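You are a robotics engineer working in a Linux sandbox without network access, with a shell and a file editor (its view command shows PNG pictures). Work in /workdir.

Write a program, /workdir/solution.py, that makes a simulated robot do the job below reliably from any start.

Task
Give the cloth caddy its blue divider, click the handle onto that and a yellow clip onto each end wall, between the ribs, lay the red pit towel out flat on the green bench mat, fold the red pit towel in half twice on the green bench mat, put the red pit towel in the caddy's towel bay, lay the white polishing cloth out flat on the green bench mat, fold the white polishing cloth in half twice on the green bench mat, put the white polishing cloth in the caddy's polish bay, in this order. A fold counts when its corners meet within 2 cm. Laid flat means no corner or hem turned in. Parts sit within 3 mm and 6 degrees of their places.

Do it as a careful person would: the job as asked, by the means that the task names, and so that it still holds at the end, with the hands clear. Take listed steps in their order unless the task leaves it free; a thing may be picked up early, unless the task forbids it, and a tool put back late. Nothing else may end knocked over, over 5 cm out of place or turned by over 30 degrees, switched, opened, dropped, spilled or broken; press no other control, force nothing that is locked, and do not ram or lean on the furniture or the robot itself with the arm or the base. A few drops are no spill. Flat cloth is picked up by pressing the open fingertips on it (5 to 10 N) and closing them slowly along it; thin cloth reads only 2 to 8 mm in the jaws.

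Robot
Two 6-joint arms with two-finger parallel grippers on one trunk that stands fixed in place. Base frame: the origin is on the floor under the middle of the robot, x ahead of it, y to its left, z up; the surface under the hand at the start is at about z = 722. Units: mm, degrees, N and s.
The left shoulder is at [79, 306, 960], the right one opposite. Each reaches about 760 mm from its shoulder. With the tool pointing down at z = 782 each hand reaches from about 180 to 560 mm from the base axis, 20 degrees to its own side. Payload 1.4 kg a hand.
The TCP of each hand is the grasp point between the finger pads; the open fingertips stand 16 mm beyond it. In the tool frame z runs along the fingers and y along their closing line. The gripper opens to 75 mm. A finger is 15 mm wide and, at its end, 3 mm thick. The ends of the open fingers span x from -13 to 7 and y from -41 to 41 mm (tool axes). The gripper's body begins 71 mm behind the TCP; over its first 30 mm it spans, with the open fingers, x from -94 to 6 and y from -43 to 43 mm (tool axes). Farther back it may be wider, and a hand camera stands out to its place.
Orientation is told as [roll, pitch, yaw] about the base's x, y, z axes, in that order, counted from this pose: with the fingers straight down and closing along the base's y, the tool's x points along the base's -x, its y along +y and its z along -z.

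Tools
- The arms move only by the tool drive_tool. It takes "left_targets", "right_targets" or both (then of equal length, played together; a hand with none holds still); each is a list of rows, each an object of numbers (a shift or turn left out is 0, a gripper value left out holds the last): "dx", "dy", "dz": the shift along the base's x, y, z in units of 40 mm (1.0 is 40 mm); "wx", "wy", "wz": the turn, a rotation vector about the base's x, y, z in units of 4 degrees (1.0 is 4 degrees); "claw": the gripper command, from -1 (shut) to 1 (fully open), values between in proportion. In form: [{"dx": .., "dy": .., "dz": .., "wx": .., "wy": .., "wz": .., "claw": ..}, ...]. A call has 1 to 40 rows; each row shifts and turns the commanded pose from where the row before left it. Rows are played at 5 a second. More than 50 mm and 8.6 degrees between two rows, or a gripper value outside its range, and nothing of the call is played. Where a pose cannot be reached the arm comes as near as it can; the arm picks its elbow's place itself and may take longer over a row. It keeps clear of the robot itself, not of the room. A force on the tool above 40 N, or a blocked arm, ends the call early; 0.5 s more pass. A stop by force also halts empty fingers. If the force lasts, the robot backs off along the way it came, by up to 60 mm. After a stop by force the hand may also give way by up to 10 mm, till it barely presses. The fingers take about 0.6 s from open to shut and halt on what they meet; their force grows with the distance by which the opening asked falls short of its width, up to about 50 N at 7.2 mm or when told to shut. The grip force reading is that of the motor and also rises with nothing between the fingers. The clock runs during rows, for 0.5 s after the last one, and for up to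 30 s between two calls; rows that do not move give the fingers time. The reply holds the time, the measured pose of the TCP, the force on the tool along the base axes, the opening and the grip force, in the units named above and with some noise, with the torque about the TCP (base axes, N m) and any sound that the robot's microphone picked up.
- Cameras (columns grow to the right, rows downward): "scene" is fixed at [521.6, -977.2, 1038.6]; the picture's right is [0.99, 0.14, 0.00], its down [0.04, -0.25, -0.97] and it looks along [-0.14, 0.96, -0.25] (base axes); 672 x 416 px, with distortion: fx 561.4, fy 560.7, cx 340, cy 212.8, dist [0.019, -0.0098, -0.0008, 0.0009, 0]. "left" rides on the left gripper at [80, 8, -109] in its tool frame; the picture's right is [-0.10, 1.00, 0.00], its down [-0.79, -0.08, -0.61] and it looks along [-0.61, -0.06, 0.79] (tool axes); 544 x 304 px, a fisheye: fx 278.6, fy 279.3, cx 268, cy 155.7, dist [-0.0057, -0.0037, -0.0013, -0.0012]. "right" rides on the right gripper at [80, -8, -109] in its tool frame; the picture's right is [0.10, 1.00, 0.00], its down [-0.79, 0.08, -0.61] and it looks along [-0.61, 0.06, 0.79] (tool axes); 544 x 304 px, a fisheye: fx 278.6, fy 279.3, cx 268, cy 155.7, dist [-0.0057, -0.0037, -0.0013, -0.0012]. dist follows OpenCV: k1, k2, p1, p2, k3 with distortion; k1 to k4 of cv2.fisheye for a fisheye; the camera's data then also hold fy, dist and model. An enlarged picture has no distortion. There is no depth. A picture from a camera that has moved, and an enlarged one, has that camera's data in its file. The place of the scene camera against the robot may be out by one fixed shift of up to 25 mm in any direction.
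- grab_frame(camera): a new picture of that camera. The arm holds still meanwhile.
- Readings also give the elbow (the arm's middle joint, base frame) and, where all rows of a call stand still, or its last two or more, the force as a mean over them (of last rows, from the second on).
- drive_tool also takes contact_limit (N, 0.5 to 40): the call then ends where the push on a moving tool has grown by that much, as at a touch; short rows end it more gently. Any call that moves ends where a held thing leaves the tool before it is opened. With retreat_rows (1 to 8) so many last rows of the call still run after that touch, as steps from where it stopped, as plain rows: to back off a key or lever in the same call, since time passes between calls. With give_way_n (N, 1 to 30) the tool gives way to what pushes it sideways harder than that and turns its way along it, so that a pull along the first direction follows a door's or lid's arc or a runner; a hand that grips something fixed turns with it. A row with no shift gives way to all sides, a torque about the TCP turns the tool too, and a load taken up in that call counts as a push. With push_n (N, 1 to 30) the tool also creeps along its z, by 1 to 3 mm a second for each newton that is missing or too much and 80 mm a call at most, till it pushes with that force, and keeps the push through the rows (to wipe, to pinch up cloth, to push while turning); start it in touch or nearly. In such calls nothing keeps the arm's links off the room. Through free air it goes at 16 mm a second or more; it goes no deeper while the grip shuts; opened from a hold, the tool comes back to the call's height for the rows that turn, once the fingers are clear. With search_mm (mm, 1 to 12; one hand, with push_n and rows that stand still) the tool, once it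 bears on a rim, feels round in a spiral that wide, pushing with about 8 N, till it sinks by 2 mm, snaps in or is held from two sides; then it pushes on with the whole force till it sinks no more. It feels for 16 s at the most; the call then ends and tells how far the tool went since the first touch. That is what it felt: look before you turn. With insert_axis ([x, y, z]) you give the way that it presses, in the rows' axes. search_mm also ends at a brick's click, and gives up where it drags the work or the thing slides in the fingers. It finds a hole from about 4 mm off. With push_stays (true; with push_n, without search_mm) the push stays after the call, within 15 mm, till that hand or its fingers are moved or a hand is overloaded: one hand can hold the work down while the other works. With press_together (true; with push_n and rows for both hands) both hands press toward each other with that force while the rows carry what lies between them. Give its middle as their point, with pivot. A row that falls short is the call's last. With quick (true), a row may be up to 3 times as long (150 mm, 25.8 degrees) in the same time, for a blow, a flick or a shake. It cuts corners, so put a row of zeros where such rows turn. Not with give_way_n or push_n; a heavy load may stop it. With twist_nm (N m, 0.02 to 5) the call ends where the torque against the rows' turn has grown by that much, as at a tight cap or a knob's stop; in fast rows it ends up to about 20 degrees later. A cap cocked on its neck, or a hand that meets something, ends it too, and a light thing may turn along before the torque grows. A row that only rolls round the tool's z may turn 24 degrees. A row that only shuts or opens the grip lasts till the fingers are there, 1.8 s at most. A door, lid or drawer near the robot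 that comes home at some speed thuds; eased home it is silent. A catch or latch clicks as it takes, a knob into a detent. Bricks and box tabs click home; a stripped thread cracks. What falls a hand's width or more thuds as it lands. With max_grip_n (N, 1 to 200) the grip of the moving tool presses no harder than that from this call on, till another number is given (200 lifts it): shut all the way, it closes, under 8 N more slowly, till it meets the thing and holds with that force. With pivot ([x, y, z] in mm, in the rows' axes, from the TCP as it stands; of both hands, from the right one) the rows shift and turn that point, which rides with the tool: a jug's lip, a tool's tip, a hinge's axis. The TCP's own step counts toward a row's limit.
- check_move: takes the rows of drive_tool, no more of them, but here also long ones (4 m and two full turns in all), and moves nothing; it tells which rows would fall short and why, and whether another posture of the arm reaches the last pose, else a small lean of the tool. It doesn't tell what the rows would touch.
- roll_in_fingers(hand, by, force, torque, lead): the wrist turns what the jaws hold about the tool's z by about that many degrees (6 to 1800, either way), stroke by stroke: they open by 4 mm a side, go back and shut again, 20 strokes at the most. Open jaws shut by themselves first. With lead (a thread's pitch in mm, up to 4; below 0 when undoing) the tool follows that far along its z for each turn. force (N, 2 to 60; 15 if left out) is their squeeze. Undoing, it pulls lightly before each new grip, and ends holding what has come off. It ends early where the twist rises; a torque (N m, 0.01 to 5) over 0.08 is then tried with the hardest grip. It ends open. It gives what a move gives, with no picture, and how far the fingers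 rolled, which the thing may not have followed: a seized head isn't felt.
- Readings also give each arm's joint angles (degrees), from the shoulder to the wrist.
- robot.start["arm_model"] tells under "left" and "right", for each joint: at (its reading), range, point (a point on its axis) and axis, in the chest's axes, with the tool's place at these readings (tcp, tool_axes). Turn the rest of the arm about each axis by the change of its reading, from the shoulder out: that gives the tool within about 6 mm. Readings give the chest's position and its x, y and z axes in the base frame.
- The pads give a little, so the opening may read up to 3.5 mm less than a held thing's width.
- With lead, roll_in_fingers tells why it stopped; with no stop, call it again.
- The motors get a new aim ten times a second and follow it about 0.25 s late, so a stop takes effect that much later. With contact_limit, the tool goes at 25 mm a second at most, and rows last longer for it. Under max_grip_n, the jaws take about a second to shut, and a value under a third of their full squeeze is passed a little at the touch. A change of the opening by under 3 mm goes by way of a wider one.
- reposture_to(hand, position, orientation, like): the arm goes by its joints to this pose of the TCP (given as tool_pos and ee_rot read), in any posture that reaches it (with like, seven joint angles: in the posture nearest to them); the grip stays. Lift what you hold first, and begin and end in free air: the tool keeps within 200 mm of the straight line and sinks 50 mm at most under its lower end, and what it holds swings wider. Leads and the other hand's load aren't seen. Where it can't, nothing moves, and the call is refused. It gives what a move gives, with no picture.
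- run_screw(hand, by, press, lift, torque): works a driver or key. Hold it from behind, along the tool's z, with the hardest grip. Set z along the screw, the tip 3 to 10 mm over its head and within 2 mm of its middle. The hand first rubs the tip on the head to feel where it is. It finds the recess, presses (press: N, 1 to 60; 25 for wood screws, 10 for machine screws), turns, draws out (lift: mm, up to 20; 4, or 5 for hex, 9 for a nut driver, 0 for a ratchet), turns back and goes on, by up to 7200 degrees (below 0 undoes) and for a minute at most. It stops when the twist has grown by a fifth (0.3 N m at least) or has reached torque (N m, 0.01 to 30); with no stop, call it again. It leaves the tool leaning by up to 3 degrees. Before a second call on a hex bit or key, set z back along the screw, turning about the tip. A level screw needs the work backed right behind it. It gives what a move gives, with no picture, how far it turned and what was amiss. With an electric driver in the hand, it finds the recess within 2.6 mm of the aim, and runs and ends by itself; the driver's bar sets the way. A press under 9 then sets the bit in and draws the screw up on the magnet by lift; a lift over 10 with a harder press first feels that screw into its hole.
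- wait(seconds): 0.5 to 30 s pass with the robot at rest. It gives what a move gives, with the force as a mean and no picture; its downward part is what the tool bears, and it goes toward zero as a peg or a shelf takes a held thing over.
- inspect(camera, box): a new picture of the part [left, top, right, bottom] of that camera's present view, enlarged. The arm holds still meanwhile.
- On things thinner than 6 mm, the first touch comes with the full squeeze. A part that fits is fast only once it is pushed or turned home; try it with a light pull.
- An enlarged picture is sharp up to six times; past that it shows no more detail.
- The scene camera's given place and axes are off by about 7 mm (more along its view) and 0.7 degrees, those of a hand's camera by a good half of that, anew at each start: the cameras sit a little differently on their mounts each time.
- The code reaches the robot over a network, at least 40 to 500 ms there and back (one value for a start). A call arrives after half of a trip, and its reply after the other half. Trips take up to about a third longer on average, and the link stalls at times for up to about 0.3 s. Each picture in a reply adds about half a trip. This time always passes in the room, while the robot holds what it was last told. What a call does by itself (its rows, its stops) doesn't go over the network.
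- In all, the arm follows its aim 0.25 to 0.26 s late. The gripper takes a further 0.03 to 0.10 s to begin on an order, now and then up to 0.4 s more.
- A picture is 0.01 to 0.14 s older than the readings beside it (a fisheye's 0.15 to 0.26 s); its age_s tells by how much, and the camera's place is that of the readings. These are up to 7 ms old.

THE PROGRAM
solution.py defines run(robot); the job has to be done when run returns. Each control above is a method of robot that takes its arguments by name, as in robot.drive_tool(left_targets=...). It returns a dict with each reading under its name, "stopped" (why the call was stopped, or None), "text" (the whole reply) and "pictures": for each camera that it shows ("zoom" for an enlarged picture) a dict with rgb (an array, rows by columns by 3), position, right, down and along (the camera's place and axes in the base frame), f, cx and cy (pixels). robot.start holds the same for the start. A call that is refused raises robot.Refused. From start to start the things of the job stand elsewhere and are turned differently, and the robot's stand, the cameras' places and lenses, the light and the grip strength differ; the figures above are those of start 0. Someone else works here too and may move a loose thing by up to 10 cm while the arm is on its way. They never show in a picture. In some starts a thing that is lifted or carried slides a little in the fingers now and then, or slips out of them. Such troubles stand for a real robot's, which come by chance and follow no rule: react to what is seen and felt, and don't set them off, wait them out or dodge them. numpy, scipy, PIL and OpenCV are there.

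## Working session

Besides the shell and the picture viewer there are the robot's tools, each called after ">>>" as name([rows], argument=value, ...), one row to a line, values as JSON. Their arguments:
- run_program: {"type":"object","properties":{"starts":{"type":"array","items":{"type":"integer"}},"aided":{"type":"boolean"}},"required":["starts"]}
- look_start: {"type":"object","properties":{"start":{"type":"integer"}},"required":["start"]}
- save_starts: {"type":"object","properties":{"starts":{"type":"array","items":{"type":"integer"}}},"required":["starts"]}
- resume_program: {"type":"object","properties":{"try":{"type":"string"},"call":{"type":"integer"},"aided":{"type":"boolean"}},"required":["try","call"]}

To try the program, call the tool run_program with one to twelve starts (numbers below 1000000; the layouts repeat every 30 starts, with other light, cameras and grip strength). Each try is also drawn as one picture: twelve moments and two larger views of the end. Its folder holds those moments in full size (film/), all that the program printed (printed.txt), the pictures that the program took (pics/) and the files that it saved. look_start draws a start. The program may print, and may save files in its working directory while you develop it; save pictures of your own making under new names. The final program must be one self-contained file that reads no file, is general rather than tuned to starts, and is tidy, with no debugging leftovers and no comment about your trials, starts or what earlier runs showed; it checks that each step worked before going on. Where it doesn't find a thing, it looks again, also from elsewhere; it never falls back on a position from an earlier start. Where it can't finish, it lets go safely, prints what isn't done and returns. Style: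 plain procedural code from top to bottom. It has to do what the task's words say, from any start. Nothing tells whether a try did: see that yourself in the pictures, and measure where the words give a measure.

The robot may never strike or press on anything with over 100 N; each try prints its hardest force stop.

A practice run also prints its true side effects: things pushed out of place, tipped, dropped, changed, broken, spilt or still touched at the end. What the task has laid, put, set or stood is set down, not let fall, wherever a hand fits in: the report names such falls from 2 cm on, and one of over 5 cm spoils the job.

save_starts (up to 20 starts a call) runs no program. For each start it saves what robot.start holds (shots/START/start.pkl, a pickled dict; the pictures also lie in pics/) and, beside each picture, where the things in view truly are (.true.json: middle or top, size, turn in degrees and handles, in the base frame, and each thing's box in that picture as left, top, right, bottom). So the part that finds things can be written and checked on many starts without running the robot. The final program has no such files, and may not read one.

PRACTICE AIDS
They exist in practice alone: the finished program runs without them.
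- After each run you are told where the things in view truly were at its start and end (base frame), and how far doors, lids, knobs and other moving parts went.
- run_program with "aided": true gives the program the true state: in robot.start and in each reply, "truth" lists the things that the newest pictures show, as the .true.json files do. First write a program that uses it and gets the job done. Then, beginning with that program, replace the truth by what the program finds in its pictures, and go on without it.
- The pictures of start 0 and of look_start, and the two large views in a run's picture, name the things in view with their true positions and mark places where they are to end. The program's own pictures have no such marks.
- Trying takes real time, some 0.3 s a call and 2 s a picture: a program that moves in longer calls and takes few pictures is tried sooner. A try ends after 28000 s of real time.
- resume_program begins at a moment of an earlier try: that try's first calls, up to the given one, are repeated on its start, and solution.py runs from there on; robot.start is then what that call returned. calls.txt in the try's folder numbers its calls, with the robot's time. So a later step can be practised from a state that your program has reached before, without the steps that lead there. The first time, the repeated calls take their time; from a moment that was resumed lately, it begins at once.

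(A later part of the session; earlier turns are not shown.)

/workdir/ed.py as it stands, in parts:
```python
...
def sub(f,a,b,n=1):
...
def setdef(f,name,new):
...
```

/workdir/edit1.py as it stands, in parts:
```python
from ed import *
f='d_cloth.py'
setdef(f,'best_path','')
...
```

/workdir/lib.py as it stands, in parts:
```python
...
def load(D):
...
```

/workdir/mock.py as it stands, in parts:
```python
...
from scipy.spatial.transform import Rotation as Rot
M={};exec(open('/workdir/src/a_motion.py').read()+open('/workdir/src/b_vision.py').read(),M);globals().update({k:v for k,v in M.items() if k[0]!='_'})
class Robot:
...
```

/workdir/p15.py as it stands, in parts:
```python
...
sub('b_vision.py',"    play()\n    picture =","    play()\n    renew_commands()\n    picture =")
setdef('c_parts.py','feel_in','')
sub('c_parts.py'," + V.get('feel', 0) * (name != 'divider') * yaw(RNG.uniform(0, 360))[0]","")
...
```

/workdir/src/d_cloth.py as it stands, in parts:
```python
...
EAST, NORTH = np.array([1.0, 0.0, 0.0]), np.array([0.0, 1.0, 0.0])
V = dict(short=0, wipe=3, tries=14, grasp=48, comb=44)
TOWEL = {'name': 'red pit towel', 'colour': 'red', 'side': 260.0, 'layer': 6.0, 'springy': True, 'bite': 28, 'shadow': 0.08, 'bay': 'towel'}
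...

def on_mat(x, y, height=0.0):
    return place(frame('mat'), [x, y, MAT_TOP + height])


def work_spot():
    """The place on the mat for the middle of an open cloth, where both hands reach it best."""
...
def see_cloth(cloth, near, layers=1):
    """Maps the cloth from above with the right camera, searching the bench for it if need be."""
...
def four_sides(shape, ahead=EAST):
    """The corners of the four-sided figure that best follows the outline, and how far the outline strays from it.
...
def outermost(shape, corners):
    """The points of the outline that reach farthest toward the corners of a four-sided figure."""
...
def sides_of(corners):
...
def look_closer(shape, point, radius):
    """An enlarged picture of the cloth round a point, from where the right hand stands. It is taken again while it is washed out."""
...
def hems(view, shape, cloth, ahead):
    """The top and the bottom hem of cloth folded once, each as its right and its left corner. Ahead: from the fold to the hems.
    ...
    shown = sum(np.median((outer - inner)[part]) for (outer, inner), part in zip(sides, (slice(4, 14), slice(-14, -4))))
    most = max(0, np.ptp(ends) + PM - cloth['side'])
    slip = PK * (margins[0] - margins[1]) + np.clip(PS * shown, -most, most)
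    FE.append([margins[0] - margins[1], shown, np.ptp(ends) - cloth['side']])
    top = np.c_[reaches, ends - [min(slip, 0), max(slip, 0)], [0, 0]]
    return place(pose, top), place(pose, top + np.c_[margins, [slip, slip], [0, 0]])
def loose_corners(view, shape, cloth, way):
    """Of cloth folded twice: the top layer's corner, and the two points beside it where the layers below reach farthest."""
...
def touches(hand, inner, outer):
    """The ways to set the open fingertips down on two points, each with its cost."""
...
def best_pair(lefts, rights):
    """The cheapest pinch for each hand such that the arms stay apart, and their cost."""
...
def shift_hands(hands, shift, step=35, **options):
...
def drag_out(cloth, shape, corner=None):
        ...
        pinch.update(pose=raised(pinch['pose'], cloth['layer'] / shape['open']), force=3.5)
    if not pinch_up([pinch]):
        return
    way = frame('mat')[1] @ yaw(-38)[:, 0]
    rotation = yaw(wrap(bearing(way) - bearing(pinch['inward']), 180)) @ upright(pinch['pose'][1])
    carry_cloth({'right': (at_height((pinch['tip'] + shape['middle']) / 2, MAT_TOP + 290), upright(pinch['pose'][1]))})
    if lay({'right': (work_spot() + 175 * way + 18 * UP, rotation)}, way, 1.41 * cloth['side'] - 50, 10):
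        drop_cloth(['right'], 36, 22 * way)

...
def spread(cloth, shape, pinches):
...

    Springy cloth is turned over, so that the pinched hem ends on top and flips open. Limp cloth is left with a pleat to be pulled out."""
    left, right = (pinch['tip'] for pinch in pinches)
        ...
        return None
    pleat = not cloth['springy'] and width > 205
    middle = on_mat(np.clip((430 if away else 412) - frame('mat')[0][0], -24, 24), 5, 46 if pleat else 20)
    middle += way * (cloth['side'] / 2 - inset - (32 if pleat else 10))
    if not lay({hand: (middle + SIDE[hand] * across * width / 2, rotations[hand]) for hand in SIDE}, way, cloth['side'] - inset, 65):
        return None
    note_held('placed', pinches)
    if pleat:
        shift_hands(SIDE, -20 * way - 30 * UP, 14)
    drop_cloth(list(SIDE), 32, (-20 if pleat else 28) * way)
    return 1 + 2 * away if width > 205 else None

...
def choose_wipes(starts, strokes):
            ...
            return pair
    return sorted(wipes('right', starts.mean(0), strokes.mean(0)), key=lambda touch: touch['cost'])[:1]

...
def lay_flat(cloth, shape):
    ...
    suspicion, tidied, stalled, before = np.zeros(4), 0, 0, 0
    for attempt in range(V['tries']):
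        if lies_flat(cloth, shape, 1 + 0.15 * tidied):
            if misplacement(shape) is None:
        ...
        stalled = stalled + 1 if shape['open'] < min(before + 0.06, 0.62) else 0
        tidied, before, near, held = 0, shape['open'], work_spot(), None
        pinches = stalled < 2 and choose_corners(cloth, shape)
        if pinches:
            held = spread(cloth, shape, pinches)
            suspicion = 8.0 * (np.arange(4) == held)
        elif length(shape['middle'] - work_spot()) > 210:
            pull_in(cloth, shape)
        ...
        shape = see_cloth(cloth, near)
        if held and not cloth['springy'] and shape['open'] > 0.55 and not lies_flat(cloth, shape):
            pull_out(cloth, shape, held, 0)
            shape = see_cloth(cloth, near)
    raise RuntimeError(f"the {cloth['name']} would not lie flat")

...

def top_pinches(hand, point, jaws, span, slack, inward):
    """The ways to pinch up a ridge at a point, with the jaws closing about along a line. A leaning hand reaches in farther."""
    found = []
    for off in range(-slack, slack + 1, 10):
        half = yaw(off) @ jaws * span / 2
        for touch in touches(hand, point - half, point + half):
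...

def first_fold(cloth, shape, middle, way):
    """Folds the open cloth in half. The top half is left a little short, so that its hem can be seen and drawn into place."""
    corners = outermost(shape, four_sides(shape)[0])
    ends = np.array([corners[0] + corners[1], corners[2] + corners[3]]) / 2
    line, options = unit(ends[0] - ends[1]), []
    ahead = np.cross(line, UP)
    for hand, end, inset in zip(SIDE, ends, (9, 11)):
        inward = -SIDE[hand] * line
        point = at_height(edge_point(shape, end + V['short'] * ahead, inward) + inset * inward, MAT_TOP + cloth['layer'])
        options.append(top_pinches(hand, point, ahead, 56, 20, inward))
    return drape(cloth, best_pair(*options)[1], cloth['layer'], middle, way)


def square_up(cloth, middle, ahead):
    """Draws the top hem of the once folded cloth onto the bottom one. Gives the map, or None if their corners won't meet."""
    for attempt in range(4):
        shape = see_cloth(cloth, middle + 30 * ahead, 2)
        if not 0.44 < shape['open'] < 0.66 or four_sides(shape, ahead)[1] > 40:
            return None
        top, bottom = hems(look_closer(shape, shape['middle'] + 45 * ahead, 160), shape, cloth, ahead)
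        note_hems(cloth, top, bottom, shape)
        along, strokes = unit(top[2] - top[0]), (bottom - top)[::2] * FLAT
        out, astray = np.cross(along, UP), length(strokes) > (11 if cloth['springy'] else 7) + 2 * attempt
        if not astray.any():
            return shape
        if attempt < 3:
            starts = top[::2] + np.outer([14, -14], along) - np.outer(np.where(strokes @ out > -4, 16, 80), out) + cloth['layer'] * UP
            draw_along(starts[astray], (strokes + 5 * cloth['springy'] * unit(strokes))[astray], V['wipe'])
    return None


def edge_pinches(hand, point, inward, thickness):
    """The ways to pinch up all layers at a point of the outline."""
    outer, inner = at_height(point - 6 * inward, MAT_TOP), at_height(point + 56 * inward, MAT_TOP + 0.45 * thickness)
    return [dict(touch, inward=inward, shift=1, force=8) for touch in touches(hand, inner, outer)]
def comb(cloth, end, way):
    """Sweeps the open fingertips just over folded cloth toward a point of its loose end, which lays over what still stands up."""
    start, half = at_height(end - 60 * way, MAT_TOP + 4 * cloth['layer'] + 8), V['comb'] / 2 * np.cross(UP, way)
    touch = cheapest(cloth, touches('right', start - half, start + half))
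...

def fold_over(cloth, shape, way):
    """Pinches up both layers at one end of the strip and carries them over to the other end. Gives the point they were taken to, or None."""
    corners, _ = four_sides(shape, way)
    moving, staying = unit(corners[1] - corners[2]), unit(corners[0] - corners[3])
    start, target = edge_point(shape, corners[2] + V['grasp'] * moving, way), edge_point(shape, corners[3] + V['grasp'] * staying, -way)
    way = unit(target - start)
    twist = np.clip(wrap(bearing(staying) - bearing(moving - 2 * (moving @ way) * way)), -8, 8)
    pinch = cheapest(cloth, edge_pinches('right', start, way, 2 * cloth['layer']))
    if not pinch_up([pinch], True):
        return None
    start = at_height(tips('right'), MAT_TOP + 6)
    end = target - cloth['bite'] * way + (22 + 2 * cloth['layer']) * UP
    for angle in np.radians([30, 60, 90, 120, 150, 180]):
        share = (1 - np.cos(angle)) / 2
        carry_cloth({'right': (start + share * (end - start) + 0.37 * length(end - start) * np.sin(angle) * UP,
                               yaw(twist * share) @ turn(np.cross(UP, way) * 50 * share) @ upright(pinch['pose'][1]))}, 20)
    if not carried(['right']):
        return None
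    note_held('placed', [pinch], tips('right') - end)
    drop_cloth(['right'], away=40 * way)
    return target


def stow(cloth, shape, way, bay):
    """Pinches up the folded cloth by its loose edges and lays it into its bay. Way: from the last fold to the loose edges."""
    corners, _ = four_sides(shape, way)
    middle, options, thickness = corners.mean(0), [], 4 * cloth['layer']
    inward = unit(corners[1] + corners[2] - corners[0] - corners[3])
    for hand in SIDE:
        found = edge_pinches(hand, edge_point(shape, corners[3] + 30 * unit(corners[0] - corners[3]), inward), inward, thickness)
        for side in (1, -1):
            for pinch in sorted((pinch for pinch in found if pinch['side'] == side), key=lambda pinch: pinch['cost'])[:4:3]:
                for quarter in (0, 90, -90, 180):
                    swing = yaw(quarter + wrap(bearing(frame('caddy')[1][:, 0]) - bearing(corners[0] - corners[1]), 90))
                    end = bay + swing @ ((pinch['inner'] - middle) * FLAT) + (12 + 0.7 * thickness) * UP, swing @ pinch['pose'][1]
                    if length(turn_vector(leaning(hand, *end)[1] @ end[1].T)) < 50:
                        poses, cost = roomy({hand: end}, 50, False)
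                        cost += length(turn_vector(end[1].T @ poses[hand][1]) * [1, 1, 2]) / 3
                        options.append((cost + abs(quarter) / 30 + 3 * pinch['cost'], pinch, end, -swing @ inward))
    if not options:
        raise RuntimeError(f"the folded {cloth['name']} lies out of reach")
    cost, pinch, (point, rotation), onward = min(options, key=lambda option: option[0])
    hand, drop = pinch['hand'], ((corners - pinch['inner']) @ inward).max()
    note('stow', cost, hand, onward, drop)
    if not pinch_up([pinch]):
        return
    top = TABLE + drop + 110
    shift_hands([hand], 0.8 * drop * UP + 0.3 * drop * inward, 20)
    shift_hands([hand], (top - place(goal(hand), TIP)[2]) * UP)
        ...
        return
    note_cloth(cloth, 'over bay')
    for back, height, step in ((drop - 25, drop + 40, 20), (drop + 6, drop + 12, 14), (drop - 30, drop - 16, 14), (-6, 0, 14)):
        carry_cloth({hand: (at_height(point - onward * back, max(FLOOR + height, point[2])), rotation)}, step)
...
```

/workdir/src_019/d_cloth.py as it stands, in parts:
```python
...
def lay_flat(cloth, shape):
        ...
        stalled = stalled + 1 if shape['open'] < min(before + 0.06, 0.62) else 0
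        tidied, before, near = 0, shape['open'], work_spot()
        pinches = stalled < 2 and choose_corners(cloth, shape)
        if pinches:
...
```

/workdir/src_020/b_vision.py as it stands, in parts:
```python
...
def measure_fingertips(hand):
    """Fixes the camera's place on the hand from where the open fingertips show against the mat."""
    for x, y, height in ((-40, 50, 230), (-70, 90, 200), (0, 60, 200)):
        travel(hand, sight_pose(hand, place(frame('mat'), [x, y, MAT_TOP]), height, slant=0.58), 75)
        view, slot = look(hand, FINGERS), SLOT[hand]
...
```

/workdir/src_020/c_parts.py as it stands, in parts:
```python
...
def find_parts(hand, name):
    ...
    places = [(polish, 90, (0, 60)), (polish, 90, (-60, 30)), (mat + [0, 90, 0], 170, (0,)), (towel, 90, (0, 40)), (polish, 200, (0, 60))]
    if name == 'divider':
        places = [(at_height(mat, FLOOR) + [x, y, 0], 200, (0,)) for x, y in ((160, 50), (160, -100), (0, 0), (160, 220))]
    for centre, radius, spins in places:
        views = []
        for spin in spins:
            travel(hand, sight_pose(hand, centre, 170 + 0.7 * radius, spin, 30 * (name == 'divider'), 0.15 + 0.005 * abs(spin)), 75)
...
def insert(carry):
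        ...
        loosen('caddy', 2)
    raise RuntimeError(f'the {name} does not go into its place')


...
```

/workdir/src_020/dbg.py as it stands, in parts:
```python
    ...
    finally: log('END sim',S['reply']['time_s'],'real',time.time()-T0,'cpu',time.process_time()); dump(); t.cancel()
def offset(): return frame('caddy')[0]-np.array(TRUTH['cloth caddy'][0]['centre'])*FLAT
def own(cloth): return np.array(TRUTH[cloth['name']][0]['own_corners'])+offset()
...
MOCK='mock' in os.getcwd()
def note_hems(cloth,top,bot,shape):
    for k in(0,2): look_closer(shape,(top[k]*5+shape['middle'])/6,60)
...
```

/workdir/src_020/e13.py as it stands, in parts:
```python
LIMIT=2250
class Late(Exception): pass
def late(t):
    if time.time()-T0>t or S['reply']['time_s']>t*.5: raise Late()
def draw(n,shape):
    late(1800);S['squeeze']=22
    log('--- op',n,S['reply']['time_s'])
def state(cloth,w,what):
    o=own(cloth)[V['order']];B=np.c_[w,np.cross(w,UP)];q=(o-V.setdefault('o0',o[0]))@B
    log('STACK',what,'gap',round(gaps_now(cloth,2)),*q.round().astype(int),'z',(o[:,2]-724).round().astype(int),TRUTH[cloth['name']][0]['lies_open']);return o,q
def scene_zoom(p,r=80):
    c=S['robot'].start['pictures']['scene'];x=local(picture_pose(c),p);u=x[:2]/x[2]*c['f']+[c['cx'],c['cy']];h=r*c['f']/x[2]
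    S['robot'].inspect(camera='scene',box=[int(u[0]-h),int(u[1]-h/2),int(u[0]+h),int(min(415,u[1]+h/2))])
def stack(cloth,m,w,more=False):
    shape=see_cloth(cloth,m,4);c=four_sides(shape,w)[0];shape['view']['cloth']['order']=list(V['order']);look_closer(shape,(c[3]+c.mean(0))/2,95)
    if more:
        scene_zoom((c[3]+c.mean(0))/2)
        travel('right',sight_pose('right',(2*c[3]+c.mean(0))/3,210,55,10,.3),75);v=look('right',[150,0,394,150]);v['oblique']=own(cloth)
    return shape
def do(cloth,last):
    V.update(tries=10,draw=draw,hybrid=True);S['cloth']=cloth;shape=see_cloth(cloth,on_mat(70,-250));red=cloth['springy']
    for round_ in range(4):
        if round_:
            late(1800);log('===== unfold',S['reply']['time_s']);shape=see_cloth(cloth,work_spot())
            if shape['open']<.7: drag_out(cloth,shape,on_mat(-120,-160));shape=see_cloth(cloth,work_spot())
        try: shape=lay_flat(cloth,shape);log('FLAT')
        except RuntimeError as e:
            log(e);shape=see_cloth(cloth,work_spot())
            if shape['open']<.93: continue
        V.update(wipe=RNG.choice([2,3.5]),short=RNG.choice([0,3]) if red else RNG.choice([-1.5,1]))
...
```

View /workdir/v/a.png

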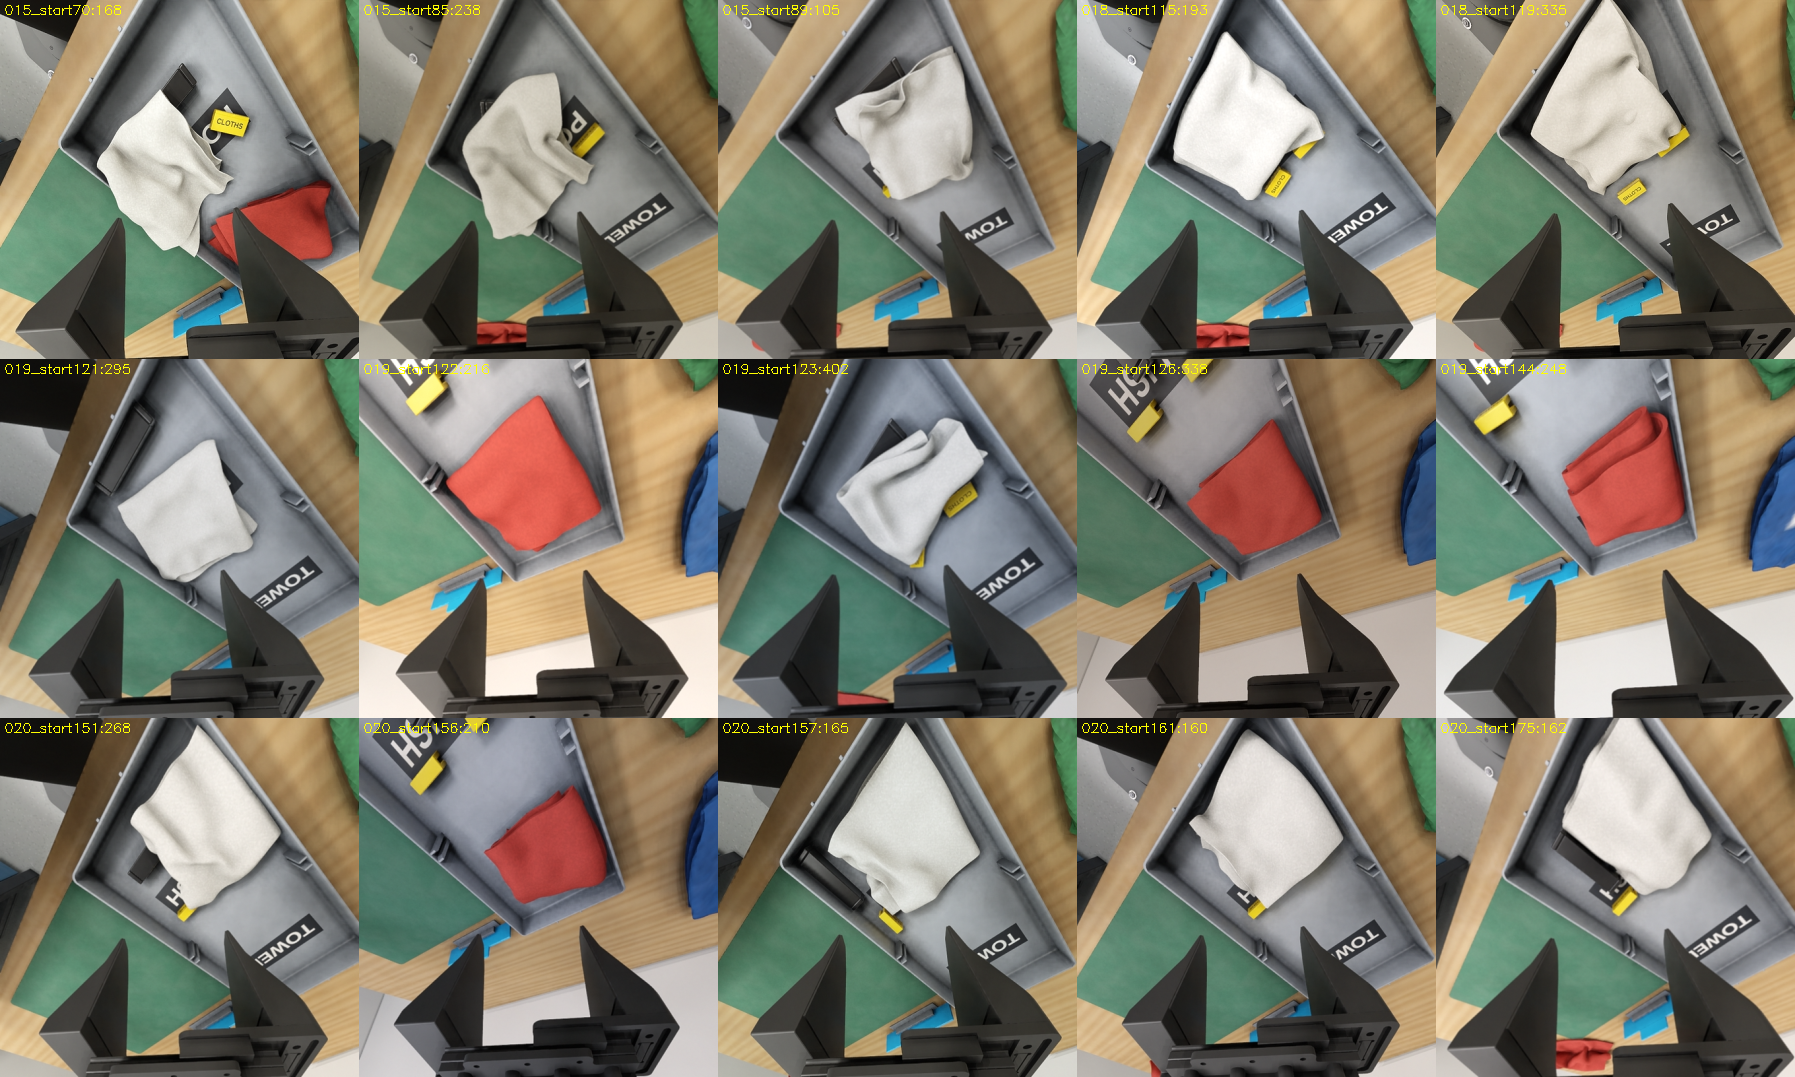

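```bash
cd /workdir; cat > edit2.py <<'E'
from ed import *
f='d_cloth.py'
sub('b_vision.py',"for x, y, height in ((-40, 50, 230), (-70, 90, 200), (0, 60, 200)):\n        travel(hand, sight_pose(hand, place(frame('mat'), [x, y, MAT_TOP]), height, slant=0.58), 75)",
 "for x, y, height in ((-40, 50, 230), (-70, 90, 200), (0, 60, 200), (-50, 10, 200)):\n        travel(hand, sight_pose(hand, place(frame('mat'), [x, y - 55 * (hand == 'right'), MAT_TOP]), height, slant=0.58), 75)")
sub(f,"""    most = max(0, np.ptp(ends) + PM - cloth['side'])
    slip = PK * (margins[0] - margins[1]) + np.clip(PS * shown, -most, most)
    FE.append([margins[0] - margins[1], shown, np.ptp(ends) - cloth['side']])
""","""    slip = 0.16 * (margins[0] - margins[1]) + np.clip(shown, -excess[1] - 1, excess[1] + 1)
""")
s=open('src/'+f).read();a=s.index("V = dict(");b=s.index("\n\n\ndef on_mat")
open('src/'+f,'w').write(s[:a]+'''V = dict(grasp=56, depth=56, shift=1, comb=8, hold=32, slope=0.45)
# Layer: how high one layer lies. Shadow: the contrast at a layer's edge. Aim: how far beyond the middle each hand pinches for the
# first fold. Skew: where the bottom corners should lie from the top ones after it, since thick layers shift in the second fold.
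# Bite: how far the flap of the second fold unrolls beyond the fingertips.
TOWEL = {'name': 'red pit towel', 'colour': 'red', 'bay': 'towel', 'side': 260.0, 'layer': 6.0, 'springy': True, 'shadow': 0.08,
         'aim': (-5, -11), 'skew': [[-8, -7], [4, -7]], 'bite': 49}
POLISHER = {'name': 'white polishing cloth', 'colour': 'white', 'bay': 'polish', 'side': 258.0, 'layer': 2.0, 'springy': False, 'shadow': 0.04,
            'aim': (-2, -9), 'skew': [[0, -2], [0, -2]], 'bite': 43}'''+s[b:])
sub(f,"Springy cloth is turned over, so that the pinched hem ends on top and flips open. Limp cloth is left with a pleat to be pulled out.","Springy cloth is turned over, so that the pinched hem ends on top and flips open.")
sub(f,"""    pleat = not cloth['springy'] and width > 205
    middle = on_mat(np.clip((430 if away else 412) - frame('mat')[0][0], -24, 24), 5, 46 if pleat else 20)
    middle += way * (cloth['side'] / 2 - inset - (32 if pleat else 10))
""","""    middle = on_mat(np.clip((430 if away else 412) - frame('mat')[0][0], -24, 24), 5, 20) + way * (cloth['side'] / 2 - inset - 10)
""")
sub(f,"""    if pleat:
        shift_hands(SIDE, -20 * way - 30 * UP, 14)
    drop_cloth(list(SIDE), 32, (-20 if pleat else 28) * way)
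""","""    drop_cloth(list(SIDE), 32, 28 * way)
""")
sub(f,"""        if held and not cloth['springy'] and shape['open'] > 0.55 and not lies_flat(cloth, shape):
            pull_out(cloth, shape, held, 0)
            shape = see_cloth(cloth, near)
""","")
sub(f,"""        tidied, before, near, held = 0, shape['open'], work_spot(), None
""","""        tidied, before, near = 0, shape['open'], work_spot()
""")
sub(f,"""            held = spread(cloth, shape, pinches)
            suspicion = 8.0 * (np.arange(4) == held)
""","""            suspicion = 8.0 * (np.arange(4) == spread(cloth, shape, pinches))
""")
sub(f,"range(V['tries'])","range(16)");sub(f,"1 + 0.15 * tidied","1 + 0.12 * tidied")
setdef(f,'drape','')
setdef(f,'first_fold','''
def first_fold(cloth, shape, middle, way):
    """Pinches up both ends of the open cloth's middle line, lifts till the halves hang together, and lays them down along a way.

    Tells whether the hands got hold of it."""
    corners = outermost(shape, four_sides(shape)[0])
    ends = np.array([corners[0] + corners[1], corners[2] + corners[3]]) / 2
    line, options = unit(ends[0] - ends[1]), []
    ahead, swing = np.cross(line, UP), yaw(wrap(bearing(way) + 90 - bearing(line), 180))
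    for hand, end, beyond, inset in zip(SIDE, ends, cloth['aim'], (9, 11)):
        inward = -SIDE[hand] * line
        point = at_height(edge_point(shape, end + beyond * ahead, inward) + inset * inward, MAT_TOP + cloth['layer'])
        options.append(top_pinches(hand, point, ahead, inward))
    pinches = best_pair(*options)[1]
    if not pinches or not pinch_up(pinches, True):
        return False
    half, drop = length(tips('left') - tips('right')) / 2 + 0.5, cloth['side'] / 2 - pinches[0]['gap'] / 2 + 4
    lead = middle + way * (drop - cloth['side'] / 4) + (8 + 2 * cloth['layer']) * UP
    shift_hands(SIDE, (drop - 10) * UP, 22)
    if lay({pinch['hand']: (lead + SIDE[pinch['hand']] * half * swing @ line, swing @ pinch['pose'][1]) for pinch in pinches}, way, drop + 3, 60):
        note_held('placed', pinches)
        drop_cloth(list(SIDE), 22 + 2 * cloth['layer'], 30 * way)
    return True
''')
sub(f,"def top_pinches(hand, point, jaws, span, slack, inward):","def top_pinches(hand, point, jaws, inward):")
sub(f,"range(-slack, slack + 1, 10):\n        half = yaw(off) @ jaws * span / 2","range(-20, 21, 10):\n        half = yaw(off) @ jaws * 28")
setdef(f,'square_up','''
def square_up(cloth, middle, ahead):
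    """Draws the top hem of the once folded cloth onto the bottom one. Gives the map and both hems, or None if their corners won't meet."""
    for attempt in range(5):
        shape = see_cloth(cloth, middle + 30 * ahead, 2)
        if not 0.44 < shape['open'] < 0.66 or four_sides(shape, ahead)[1] > 40 or sides_of(four_sides(shape, ahead)[0])[3] < 220:
            return None
        top, bottom = hems(look_closer(shape, shape['middle'] + 45 * ahead, 160), shape, cloth, ahead)
        note_hems(cloth, top, bottom, shape)
        along = unit(top[1] - top[0])
        out = np.cross(along, UP)
        strokes = (bottom - top) * FLAT - np.dot(cloth['skew'], [out, along])
        if length(strokes).max() < 8.5 + 2 * attempt and length(bottom - top).max() < 17:
            return shape, top, bottom
        if attempt < 4:
            back, astray = strokes @ out < -4, length(strokes) > min(7, length(strokes).max() - 1)
            starts = top + np.outer([14, -14], along) - np.outer(np.where(back, 80, 16), out) + 0.5 * cloth['layer'] * UP
            strokes = strokes + 3 * unit(strokes) if cloth['springy'] else strokes * (1 - 0.3 * back[:, None])
            draw_along(starts[astray], strokes[astray], 1.8)
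    return None
''')
setdef(f,'edge_pinches','''
def edge_pinches(hand, point, inward, thickness, depth=56):
    """The ways to pinch up all layers at a point of the outline."""
    outer, inner = at_height(point - 6 * inward, MAT_TOP), at_height(point + depth * inward, MAT_TOP + V['slope'] * thickness)
    return [dict(touch, inward=inward, shift=V['shift'], force=8) for touch in touches(hand, inner, outer)]
''')
sub(f,"MAT_TOP + 4 * cloth['layer'] + 8), V['comb'] / 2 * np.cross(UP, way)","MAT_TOP + 4 * cloth['layer'] + V['comb']), 36 * np.cross(UP, way)")
setdef(f,'fold_over','''
def fold_over(cloth, shape, way):
    """Pinches up both layers at one end of the strip and carries them over to the other end. Tells whether it got that far."""
    corners, _ = four_sides(shape, way)
    moving, staying = unit(corners[1] - corners[2]), unit(corners[0] - corners[3])
    start, target = edge_point(shape, corners[2] + V['grasp'] * moving, way), edge_point(shape, corners[3] + (V['grasp'] - 6 + cloth['layer']) * staying, -way)
    way = unit(target - start)
    twist = np.clip(wrap(bearing(staying) - bearing(moving - 2 * (moving @ way) * way)), -8, 8)
    pinch = cheapest(cloth, edge_pinches('right', start, way, 2 * cloth['layer'], V['depth']))
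    if not pinch_up([pinch], True):
        return False
    start = at_height(tips('right'), MAT_TOP + 6)
    end = at_height(target - cloth['bite'] * way, MAT_TOP + 23 + 3 * cloth['layer'])
    for angle in np.radians([30, 60, 90, 120, 150, 180]):
        share = (1 - np.cos(angle)) / 2
        carry_cloth({'right': (start + share * (end - start) + 0.37 * length(end - start) * np.sin(angle) * UP,
                               yaw(twist * share) @ turn(np.cross(UP, way) * 50 * share) @ upright(pinch['pose'][1]))}, 20)
    if not carried(['right']):
        return False
    note_held('placed', [pinch], tips('right') - end)
    drop_cloth(['right'], away=40 * way)
    note_stack(cloth, 'fold')
    if not cloth['springy']:
        comb(cloth, target - (V['grasp'] - 54) * staying, way)
    return True


def close_up(cloth, way, below):
    """Draws the flap of the twice folded cloth over the two corners below it. Gives the map and how far apart the four corners lie."""
    inward = np.cross(UP, way)
    for attempt in range(4):
        shape = see_cloth(cloth, at_height(below[0] + 56 * (inward - way), MAT_TOP), 4)
        corners, stray = four_sides(shape, way)
        if not 0.22 < shape['open'] < 0.33 or stray > 16:
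            return shape, np.inf
        points = np.r_[loose_corners(look_closer(shape, (corners[3] + shape['middle']) / 2, 95), shape, cloth, way), below] * FLAT
        gap = length(points[:, None] - points).max()
        second = points[1] if ((points[1] - points[3:]) @ way).min() > 3 else points[0] + (6 + 2 * cloth['layer']) * way
        stroke = points[3:].mean(0) - (points[0] + second) / 2
        note_stack(cloth, 'seen', shape, points, gap, stroke)
        if gap < 16 + attempt or attempt == 3 or length(stroke) < 3 + attempt or cloth['springy'] and stroke @ way < -7:
            break
        start = points[0] + 34 * inward - (26 if stroke @ way > -4 else 60) * way
        draw_along([at_height(start, MAT_TOP + 3.5 * cloth['layer'])], stroke + 3 * cloth['springy'] * unit(stroke), 1.5)
    return shape, gap


def fold_twice(cloth, shape):
    """Folds the flat cloth in half twice. Gives its map and how far apart its corners lie then."""
    away, way = frame('mat')[1][:, 0], -frame('mat')[1][:, 1]
    middle = on_mat(np.clip(410 - frame('mat')[0][0], -60, 25), 8)
    note_fold(cloth)
    for _ in range(2) if first_fold(cloth, shape, middle, away) else ():
        strip = square_up(cloth, middle, -away)
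        if not strip:
            break
        shape, top, bottom = strip
        note_stack(cloth, 'strip')
        if fold_over(cloth, shape, way):
            return close_up(cloth, way, np.array([bottom[1], top[1] - 3 * way]))
    return see_cloth(cloth, middle), np.inf


def lay_and_fold(cloth):
    """Lays the cloth flat and folds it, afresh until its corners meet. Gives its map."""
    shape = see_cloth(cloth, on_mat(70, -250))
    for limit in (19, 20, 22, 24, 27):
        shape, gap = fold_twice(cloth, lay_flat(cloth, shape))
        if gap < limit:
            print(f"The {cloth['name']} is folded; its corners measure {gap:.0f} mm apart, give or take 5.")
            return shape
        if shape['open'] < 0.7:
            drag_out(cloth, shape, on_mat(-120, -160))
            shape = see_cloth(cloth, work_spot())
    raise RuntimeError(f"the corners of the {cloth['name']} would not meet")
''')
sub(f,"corners[3] + 30 * unit(corners[0] - corners[3])","corners[3] + V['hold'] * unit(corners[0] - corners[3])")
sub(f,"""    hand, drop = pinch['hand'], ((corners - pinch['inner']) @ inward).max()
    note('stow', cost, hand, onward, drop)
    if not pinch_up([pinch]):
        return
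    top = TABLE + drop + 110
""","""    if not pinch_up([pinch]):
        return
    hand = pinch['hand']
    drop = ((corners - tips(hand)) @ inward).max()
    point, top = point + np.clip((pinch['inner'] - tips(hand)) @ inward, -5, 12) * onward, TABLE + drop + 110
    note('stow', cost, hand, onward, drop)
""")
sub(f,"    note_cloth(cloth, 'over bay')\n","")
open('src/'+f,'a').write('''def see_bay(cloth, bay):
    """Looks into a bay. Gives the share of its floor that the cloth covers, and the points of its rim that the cloth hangs over."""
    park('right')
    travel('left', sight_pose('left', bay, 290, slant=0.1), 75)
    stagger()
    view = look('left')
    loosen('caddy', 3)
    locate(view, 20, least=0.35)
    bay, axes = bay_of(cloth), frame('caddy')[1]
    shows = tint(view, cloth['colour']) > 0
    if cloth['colour'] == 'white':  # it is warmer and brighter than the caddy
        rgb = cv2.blur(view['rgb'], (5, 5))
        looks = np.dstack([(rgb[..., 0] - rgb[..., 2]) / (rgb.mean(2) + 10), rgb.mean(2)])
        caddy = looks[shows & cover(view, place(frame('caddy'), box_corners([170, 178, 44], [BAY['towel'] * V.get('other', 1), 0, TABLE + 22])))]
        shows &= (looks > np.median(caddy, 0) * [1, 1.1] + [0.05, 0]).all(2)
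    shows = cv2.morphologyEx(np.float32(shows), cv2.MORPH_OPEN, np.ones((9, 9)))
    grid = ground(np.zeros(3), 92, 4) @ axes.T
    beyond = np.abs(grid @ axes).max(2)
    rim = (bay + (RIM - FLOOR) * UP + grid)[beyond > 90]
    note_bay(view, shows, rim)
    return np.nanmean(sample(shows, project(view, bay + 3 * cloth['layer'] * UP + grid))[beyond < 82]), rim[sample(shows, project(view, rim[None]))[0] > 0.5]


def bay_of(cloth):
    return place(frame('caddy'), [BAY[cloth['bay']], 0, FLOOR])


def settle(cloth):
    """Draws the stowed cloth off the rim of its bay, where it hangs over that. Tells whether it lies in the bay."""
    for attempt in range(4):
        share, over = see_bay(cloth, bay_of(cloth))
        note('bay', share, len(over))
        if share < 0.15 or len(over) < 4 or attempt == 3:
            break
        inward = unit((bay_of(cloth) - over.mean(0)) * FLAT)
        draw_along([bay_of(cloth) - 20 * inward + 3.5 * cloth['layer'] * UP], 32 * inward, 3)
    if share >= 0.15 and len(over) > 30:
        raise RuntimeError(f"the {cloth['name']} hangs out of its bay")
    return share >= 0.15


''')
sub(f,"def see_bay(cloth, bay):","def see_bay(cloth):");sub(f,"Looks into a bay. Gives","Looks into the cloth's bay. Gives");sub(f,"sight_pose('left', bay, 290","sight_pose('left', bay_of(cloth), 290");sub(f,"see_bay(cloth, bay_of(cloth))","see_bay(cloth)")
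sub(f,"""    return sorted(wipes('right', starts.mean(0), strokes.mean(0)), key=lambda touch: touch['cost'])[:1]""","""    hands = SIDE if local(frame('mat'), starts[0])[1] > MAT[1] / 2 else ['right']
    return sorted((touch for hand in hands for touch in wipes(hand, starts.mean(0), strokes.mean(0))), key=lambda touch: touch['cost'])[:1]""")
c='c_parts.py'
sub(c,"""    raise RuntimeError(f'the {name} does not go into its place')
""","""    if name == 'divider':
        raise RuntimeError('the divider does not go into its place')
    set_down(dict(carry, target=carry['source']))
    return False
""")
open('src/z_run.py','w').write('''def let_everything_go():
    """Sets down on the mat whatever the hands still hold, and takes them clear."""
    S['queue'] = {hand: [] for hand in SIDE}
    for hand in SIDE:
        relax(hand)
    play()
    for carry in list(S['held'].values()):
        set_down(dict(carry, target=(on_mat(0, 80, carry['size'][2] / 2), carry['target'][1])))
    holding = [hand for hand in SIDE if has_cloth(hand)]
    if holding:
        put_back(holding)
    for hand in SIDE:
        park(hand)
        play()


def run(robot):
    begin(robot)
    undone = ['fit the divider', 'fit the handle', 'fit the near clip', 'fit the far clip']
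    undone += [f"{step} the {cloth['name']}" for cloth in (TOWEL, POLISHER) for step in ('lay out, fold and stow',)]
    try:
        survey()
        clear_way()
        change_to('right')
        calibrate_on('right', 'caddy', [(190, -20, 40)], False)
        for hand, name, end in (('right', 'divider', 0), ('left', 'handle', 0), ('left', 'clip', -1), ('left', 'clip', 1)):
            mount(hand, name, end)
            note('===== mounted', name, S['reply']['time_s'])
            undone.pop(0)
        S['squeeze'] = 22
        for cloth in (TOWEL, POLISHER):
            put_away(cloth)
            undone.pop(0)
        print('The caddy is assembled and both cloths are in their bays.')
    except (RuntimeError, ValueError, IndexError, cv2.error, robot.Refused) as trouble:
        note_trouble()
        print(f"Stopped: {trouble}. Not done: {', '.join(undone)}.")
    let_everything_go()
''')
sub('z_run.py',"""[f"{step} the {cloth['name']}" for cloth in (TOWEL, POLISHER) for step in ('lay out, fold and stow',)]""","""[f"lay out, fold and stow the {cloth['name']}" for cloth in (TOWEL, POLISHER)]""")
open('src/'+f,'a').write('''def put_away(cloth):
    """Lays a cloth out, folds it and puts it into its bay. If it doesn't get there, begins again."""
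    for _ in range(3):
        stow(cloth, lay_and_fold(cloth), -frame('mat')[1][:, 1], bay_of(cloth))
        note_stack(cloth, 'stowed')
        if settle(cloth):
            return
    raise RuntimeError(f"the {cloth['name']} could not be put into its bay")


# ---------------------------------------------------------------- the job

''')
# debugging hooks
s=open('src/dbg.py').read();s=s[:s.index('def note_hems')]+'''def note_trouble(): log('TROUBLE',traceback.format_exc()[-600:])
def note_bay(view,shows,rim): view['bay']=(np.packbits(shows>0),rim,own(S['cloth']))
def note_fold(cloth):
    V['T']=list(np.argsort(own(cloth)[:,0])[:2]);log('===== fold',cloth['colour'],S['reply']['time_s'],cloth['aim'])
def note_hems(cloth,top,bot,shape):
    u=unit((top[1]-top[0])*FLAT);B=np.c_[np.cross(u,UP),u];o=own(cloth);est=(bot-top)@B
    T=sorted(V['T'],key=lambda i:o[i]@u);Bo=sorted(set(range(4))-set(T),key=lambda i:o[i]@u);V['order']=[Bo[1],T[1],T[0],Bo[0]]
    if MOCK: V['mockn']=V.get('mockn',0)+1;top[:]=bot-np.outer([[25,12],[-15,5],[0,0]][(V['mockn']-1)%3],B[:,0])
    log('HEMS est',*est,'true',*((o[Bo]-o[T])@B))
def note_stack(cloth,what,shape=None,points=None,gap=0,stroke=None):
    w=-frame('mat')[1][:,1];o=own(cloth)[V['order']];B=np.c_[w,np.cross(w,UP)];f=lambda P:''.join('(%d,%d)'%tuple(p) for p in (np.reshape(P,(-1,3))@B).round());x=[]
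    if what=='strip': log('===== fold2',S['reply']['time_s'],cloth['bite'],{k:V[k] for k in('grasp','depth','shift','comb','slope')});return
    if shape: shape['view']['cloth']['order']=list(V['order']);x=['est %d'%gap,f(points-o[0]),'stroke',f(stroke)]
    log('STACK',what,'gap',round(gaps_now(cloth,2)),f(o[1:]-o[0]),'z',(o[:,2]-724).round().astype(int),TRUTH[cloth['name']][0]['lies_open'],*x)
''';s=s.replace("def offset(): return frame('caddy')[0]-np.array(TRUTH['cloth caddy'][0]['centre'])*FLAT","def offset(): return frame('mat')[0]-np.array(TRUTH['green bench mat'][0]['centre'])*FLAT if 'green bench mat' in TRUTH else frame('caddy')[0]-np.array(TRUTH['cloth caddy'][0]['centre'])*FLAT")
open('src/dbg.py','w').write(s)
open('src/e14.py','w').write('''LIMIT=2250
class Late(Exception): pass
def late(t):
    if time.time()-T0>t or S['reply']['time_s']>t*.5: raise Late()
def draw(n,shape):
    late(1850);log('--- op',n,S['reply']['time_s'])
def do(cloth):
    V.update(draw=draw);S['cloth']=cloth;S['squeeze']=22;shape=see_cloth(cloth,on_mat(70,-250));red=cloth['springy'];w=-frame('mat')[1][:,1];ch=lambda *a:a[RNG.integers(len(a))]
    for round_ in range(6):
        shape=lay_flat(cloth,shape);log('FLAT');late(2000)
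        if red: V.update(shift=ch(1,1.3),slope=ch(.45,.7),grasp=56);cloth['bite']=ch(46,52)+6*(V['shift']>1)
        else: V.update(shift=1,slope=.45,grasp=ch(56,70),depth=ch(56,42),comb=ch(8,3));cloth['bite']=43-.8*(56-V['depth'])
        shape,gap=fold_twice(cloth,shape);log('GAP',float(gap))
        if gap<45 or MOCK:
            late(2120);V.update(shift=1,hold=ch(35,65,95) if red else ch(32,55),slope=ch(.45,.7));real=time.time()-T0>1500 or MOCK and round_
            log('===== stow',S['reply']['time_s'],V['hold'],V['slope'],real)
            if real:
                if not red: cloth['bay']='towel';V['other']=-1
                stow(cloth,shape,w,bay_of(cloth));note_stack(cloth,'stowed');log('SETTLE',settle(cloth));note_stack(cloth,'settled');return
            b=on_mat(np.clip(410-frame('mat')[0][0],-60,25),-40,0);stow(cloth,shape,w,b);shape=see_cloth(cloth,b,4);note_stack(cloth,'stowed');log('VIRTUAL',(shape['middle']-b)[:2],(shape['outline']-b).min(0)[:2],(shape['outline']-b).max(0)[:2])
        late(1800);log('===== unfold',S['reply']['time_s'])
        if shape['open']<.7: drag_out(cloth,shape,on_mat(-120,-160));shape=see_cloth(cloth,work_spot())
def main(robot):
    begin(robot);survey()
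    S['holder']=((on_mat(190,75,30),np.eye(3)),np.array([30.,180,64]))
    S['fitted']=[((np.array([0,0,746.]),yaw(90)),PLATE),((np.array([0,0,777.]),yaw(90)),TAB),((np.array([0,0,788.]),yaw(90)),SIZE['handle'])]
    try: do(POLISHER if START%2 else TOWEL)
    except Late: log('LATE')
''')
E
python3 edit2.py; grep -n "drape\|fold_over\|stow" mock.py; python3 - <<'E'
import pickle,glob
L,_,_=pickle.load(open(glob.glob('/workdir/runs/020_start150/log.pkl')[0],'rb'))
print({t['name']:t for e in L for t in e[2].get('truth',[]) if 'mat' in t['name']})
E
```

```text
38:        if 'drape' in who: R=yaw(bearing(l-r)-90);b=a if length(l-r)>170 else a/2-2;p=((l+r)/2+np.array([[-100,b,0],[26,b,0],[26,-b,0],[-100,-b,0]])@R.T)[:,:2]
39:        elif 'fold_over' in who: p=sq/2+r[:2]+[17,25]
40:        elif 'stow' in who:
{'green bench mat': {'name': 'green bench mat', 'top': [435.0, -175.0, 724.0], 'size': [326.0, 316.0], 'yaw': -90.0}}
```

```bash
cd /workdir; python3 - <<'E'
from ed import *
sub('dbg.py',"TRUTH['green bench mat'][0]['centre']","TRUTH['green bench mat'][0]['top']")
sub('d_cloth.py',"MAT_TOP + 23 + 3 * cloth['layer']","MAT_TOP + 22 + 2 * cloth['layer']")
E
sed -i "s/'drape' in who/'first_fold' in who/" mock.py; cat mock.py | head -70; ./build.sh e14; time ./mk.sh 0 1
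```

```text
"""Dry run of solution.py against a kinematic stand-in with a crude renderer (no physics)."""
import sys,os,pickle,json,time,copy,traceback,numpy as np,cv2
from scipy.spatial.transform import Rotation as Rot
M={};exec(open('/workdir/src/a_motion.py').read()+open('/workdir/src/b_vision.py').read(),M);globals().update({k:v for k,v in M.items() if k[0]!='_'})
class Robot:
    class Refused(Exception): pass
    def __init__(s,n):
        s.start=pickle.load(open(f'/workdir/shots/{n%30}/start.pkl','rb'));th={};s.rng=np.random.default_rng(n)
        for c in ['scene','left','right']:
            for t in json.load(open(f'/workdir/shots/{n%30}/pics/000_{c}.true.json'))['things']: th[(t['name'],str(t.get('centre')))]=t
        s.start['truth']=list(th.values());s.st={k:copy.deepcopy(v) for k,v in s.start.items() if k!='pictures'};s.st['text']='';s.n=0;s.low=1e9;s.lim={};s.near={}
        s.cmd={h:(np.array(s.st[h+'_tool_pos']),Rot.from_euler('xyz',s.st[h+'_ee_rot'],degrees=True).as_matrix()@DOWN) for h in SIDE}
        s.q={h:inverse(h,s.cmd[h]) for h in SIDE};s.err={h:ARM_GUESS+ARM_SPREAD*s.rng.normal(size=21)*.8 for h in SIDE}
        s.mount={h:compose(invert(s.cmd[h]),picture_pose(s.start['pictures'][h])) for h in SIDE}
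        T={t['name']:t for t in s.st['truth']};s.T=T;s.cad=np.array(T['cloth caddy']['centre'])*FLAT;s.mat=s.cad+[-25,-268,0]
        s.parts=[dict(name=t['name'],pose=(np.array(t['centre']),yaw(t['yaw'])),size=np.array(t['size']),held=None) for t in s.st['truth'] if t['name'] in('blue divider','carrying handle','yellow label clip')]
        s.cloth={k:np.array(T[k]['corners'])*FLAT+726*UP for k in('red pit towel','white polishing cloth') if k in T};s.hold={};s.done={k:0 for k in s.cloth}
    def true(s,h): return compose(base_error(h,s.err[h]),forward(h,s.q[h]+joint_error(s.err[h],s.q[h])-PLAY*np.tanh((inverse(h,s.cmd[h])-s.q[h])/.3)))
    def room(s,h):
        t=s.true(h);r=place(t,TIP)[2]-724.5+40*(s.st[h+'_opening']<2)
        for P in s.parts:
            if P['held'] and P['held'][0]==h:
                c=compose(t,P['held'][1])[0];x,y,_=abs(c-s.cad);k=P['name'][0]
                r=min(r,c[2]-(757 if k=='b' else 788 if k=='c' and x<6 and y<20 else 761 if k=='y' and x>160 and y<20 else 733))
        if len(s.hold)==2:
            d=length(place(s.true('left'),TIP)-place(s.true('right'),TIP));s.d0=getattr(s,'d0',None) or d;r=min(r,s.d0+4-d+(99 if getattr(s,'long',0) and s.row<s.rows-5 else 0))
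        else: s.d0=None
        return r
    def upd(s):
        for P,t in zip(s.parts,[t for t in s.st['truth'] if t['name'] in('blue divider','carrying handle','yellow label clip')]): t['centre']=P['pose'][0].tolist();t['yaw']=bearing(P['pose'][1][:,0])
    def reply(s): s.upd();s.n+=1;assert s.n<3000;return dict(copy.deepcopy(s.st),pictures={})
    def wait(s,seconds): s.st['time_s']+=seconds;return s.reply()
    def reposture_to(s,hand,position,orientation,like=None):
        s.cmd[hand]=(np.array(position),Rot.from_euler('xyz',orientation,degrees=True).as_matrix()@DOWN);return s.drive_tool(**{hand+'_targets':[{}]})
    def relay(s,k):
        s.done[k]+=1;a=129;who=[x.name for x in traceback.extract_stack()];m=s.mat[:2]+[np.clip(418-s.mat[0],-24,24),8];o=.5
        l,r=(place(s.true(h),TIP) for h in SIDE);sq=np.array([[-a,a],[a,a],[a,-a],[-a,-a]])
        if 'first_fold' in who: R=yaw(bearing(l-r)-90);b=a if length(l-r)>170 else a/2-2;p=((l+r)/2+np.array([[-100,b,0],[26,b,0],[26,-b,0],[-100,-b,0]])@R.T)[:,:2]
        elif 'fold_over' in who: p=sq/2+r[:2]+[17,25]
        elif 'stow' in who:
            t=min(l,r,key=lambda t:t[2]);p=sq/2.05+(s.mat[:2]+[-20,20] if t[1]<s.mat[1]+165 else s.cad[:2]+[89 if k[0]=='r' else -89,0])
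        elif 'pull_in' in who or 'drag_out' in who: p=np.array([[-130,60],[-70,60],[-50,130],[110,-60],[60,-110]])+m
        elif 'spread' in who: p=(sq+np.roll([[22,0],[0,0],[0,0],[12,0]],0,0))@yaw(90*s.rng.integers(4)+5)[:2,:2]+m+[s.rng.choice([-20,20]),0];s.w=0
        else: s.w=getattr(s,'w',0)+1;p=sq+m if s.w>1 else s.cloth[k][:,:2]
        s.cloth[k]=np.c_[p,[727]*len(p)];s.T[k]['own_corners']=s.cloth[k][:4].tolist();s.T[k]['lies_open']=o
    def drive_tool(s,**k):
        ns={len(k[h+'_targets']) for h in SIDE if h+'_targets' in k};assert len(ns)==1 and 1<=min(ns)<=40,ns
        s.st['text']='';s.long=min(ns)>8;s.d0=getattr(s,'d0',None);json.dumps(k,allow_nan=False);q=3 if k.get('quick') else 1
        for i in range(min(ns)):
          s.row,s.rows=i,min(ns)
          for h in SIDE:
            if h+'_targets' not in k: continue
            r=k[h+'_targets'][i]
            d=40*np.array([r.get(a,0) for a in('dx','dy','dz')],float);w=4*np.array([r.get(a,0) for a in('wx','wy','wz')],float)
            assert np.linalg.norm(d)<=50*q and np.linalg.norm(w)<=8.6*q and abs(r.get('claw',0))<=1,(d,w)
            s.cmd[h]=(s.cmd[h][0]+d,turn(w)@s.cmd[h][1]);c=inverse(h,s.cmd[h]);b=(DEAD_BAND-PLAY)*s.rng.uniform(.9,1.2,6)
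            if (c<JOINT_LOW-[5,5,12,5,5,5]).any() or (c>JOINT_HIGH+3.9).any(): s.lim.setdefault('>'.join([x.name for x in traceback.extract_stack()][3:-4]),(s.n,h,c.round().tolist()))
            q0=s.q[h].copy();q1=np.clip(q0,c-b,c+b);r0=s.room(h)
            for a_ in np.arange(1,11)/10 if r0<60 else [1]:
                s.q[h]=q0+a_*(q1-q0)
                if s.room(h)<min(0,r0)-1e-9: a_-=.1;s.q[h]=q0+a_*(q1-q0);break
            if a_<1:
                for P in s.parts:
                    if P['held'] and P['name'][0]!='b' and P['pose'][0][2]>750 and not P.get('snap') and s.st[h+'_opening']<30: P['snap']=1;s.st['text']='heard: snap'
            p,R=forward(h,s.q[h]);t=s.true(h);tip=place(t,TIP);s.low=min(s.low,tip[2])
            s.st[h+'_tool_pos']=list(p.round(1));s.st[h+'_ee_rot']=list(Rot.from_matrix(R@DOWN).as_euler('xyz',degrees=True).round(1))
            if 'claw' in r:
                g=37.5*(r['claw']+1)
                for P in s.parts:
                    wd=abs(t[1][:,1]@P['pose'][1]).round()@np.minimum(P['size'],70)
0 calls 183 sim s 453 lowest 684 cpu 16.3 [] {}
1 calls 161 sim s 412 lowest 684 cpu 15.4 [('do>lay_flat>tidy>see_cloth>look>look', (49, 'left', [-64.0, 68.0, 27.0, 74.0, 90.0, 3.0]))] {('arms', 'do>lay_flat>tidy>see_cloth>look>look'): (11, 50, 9)}
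real	0m16.928s
user	0m31.405s
sys	0m0.738s
```

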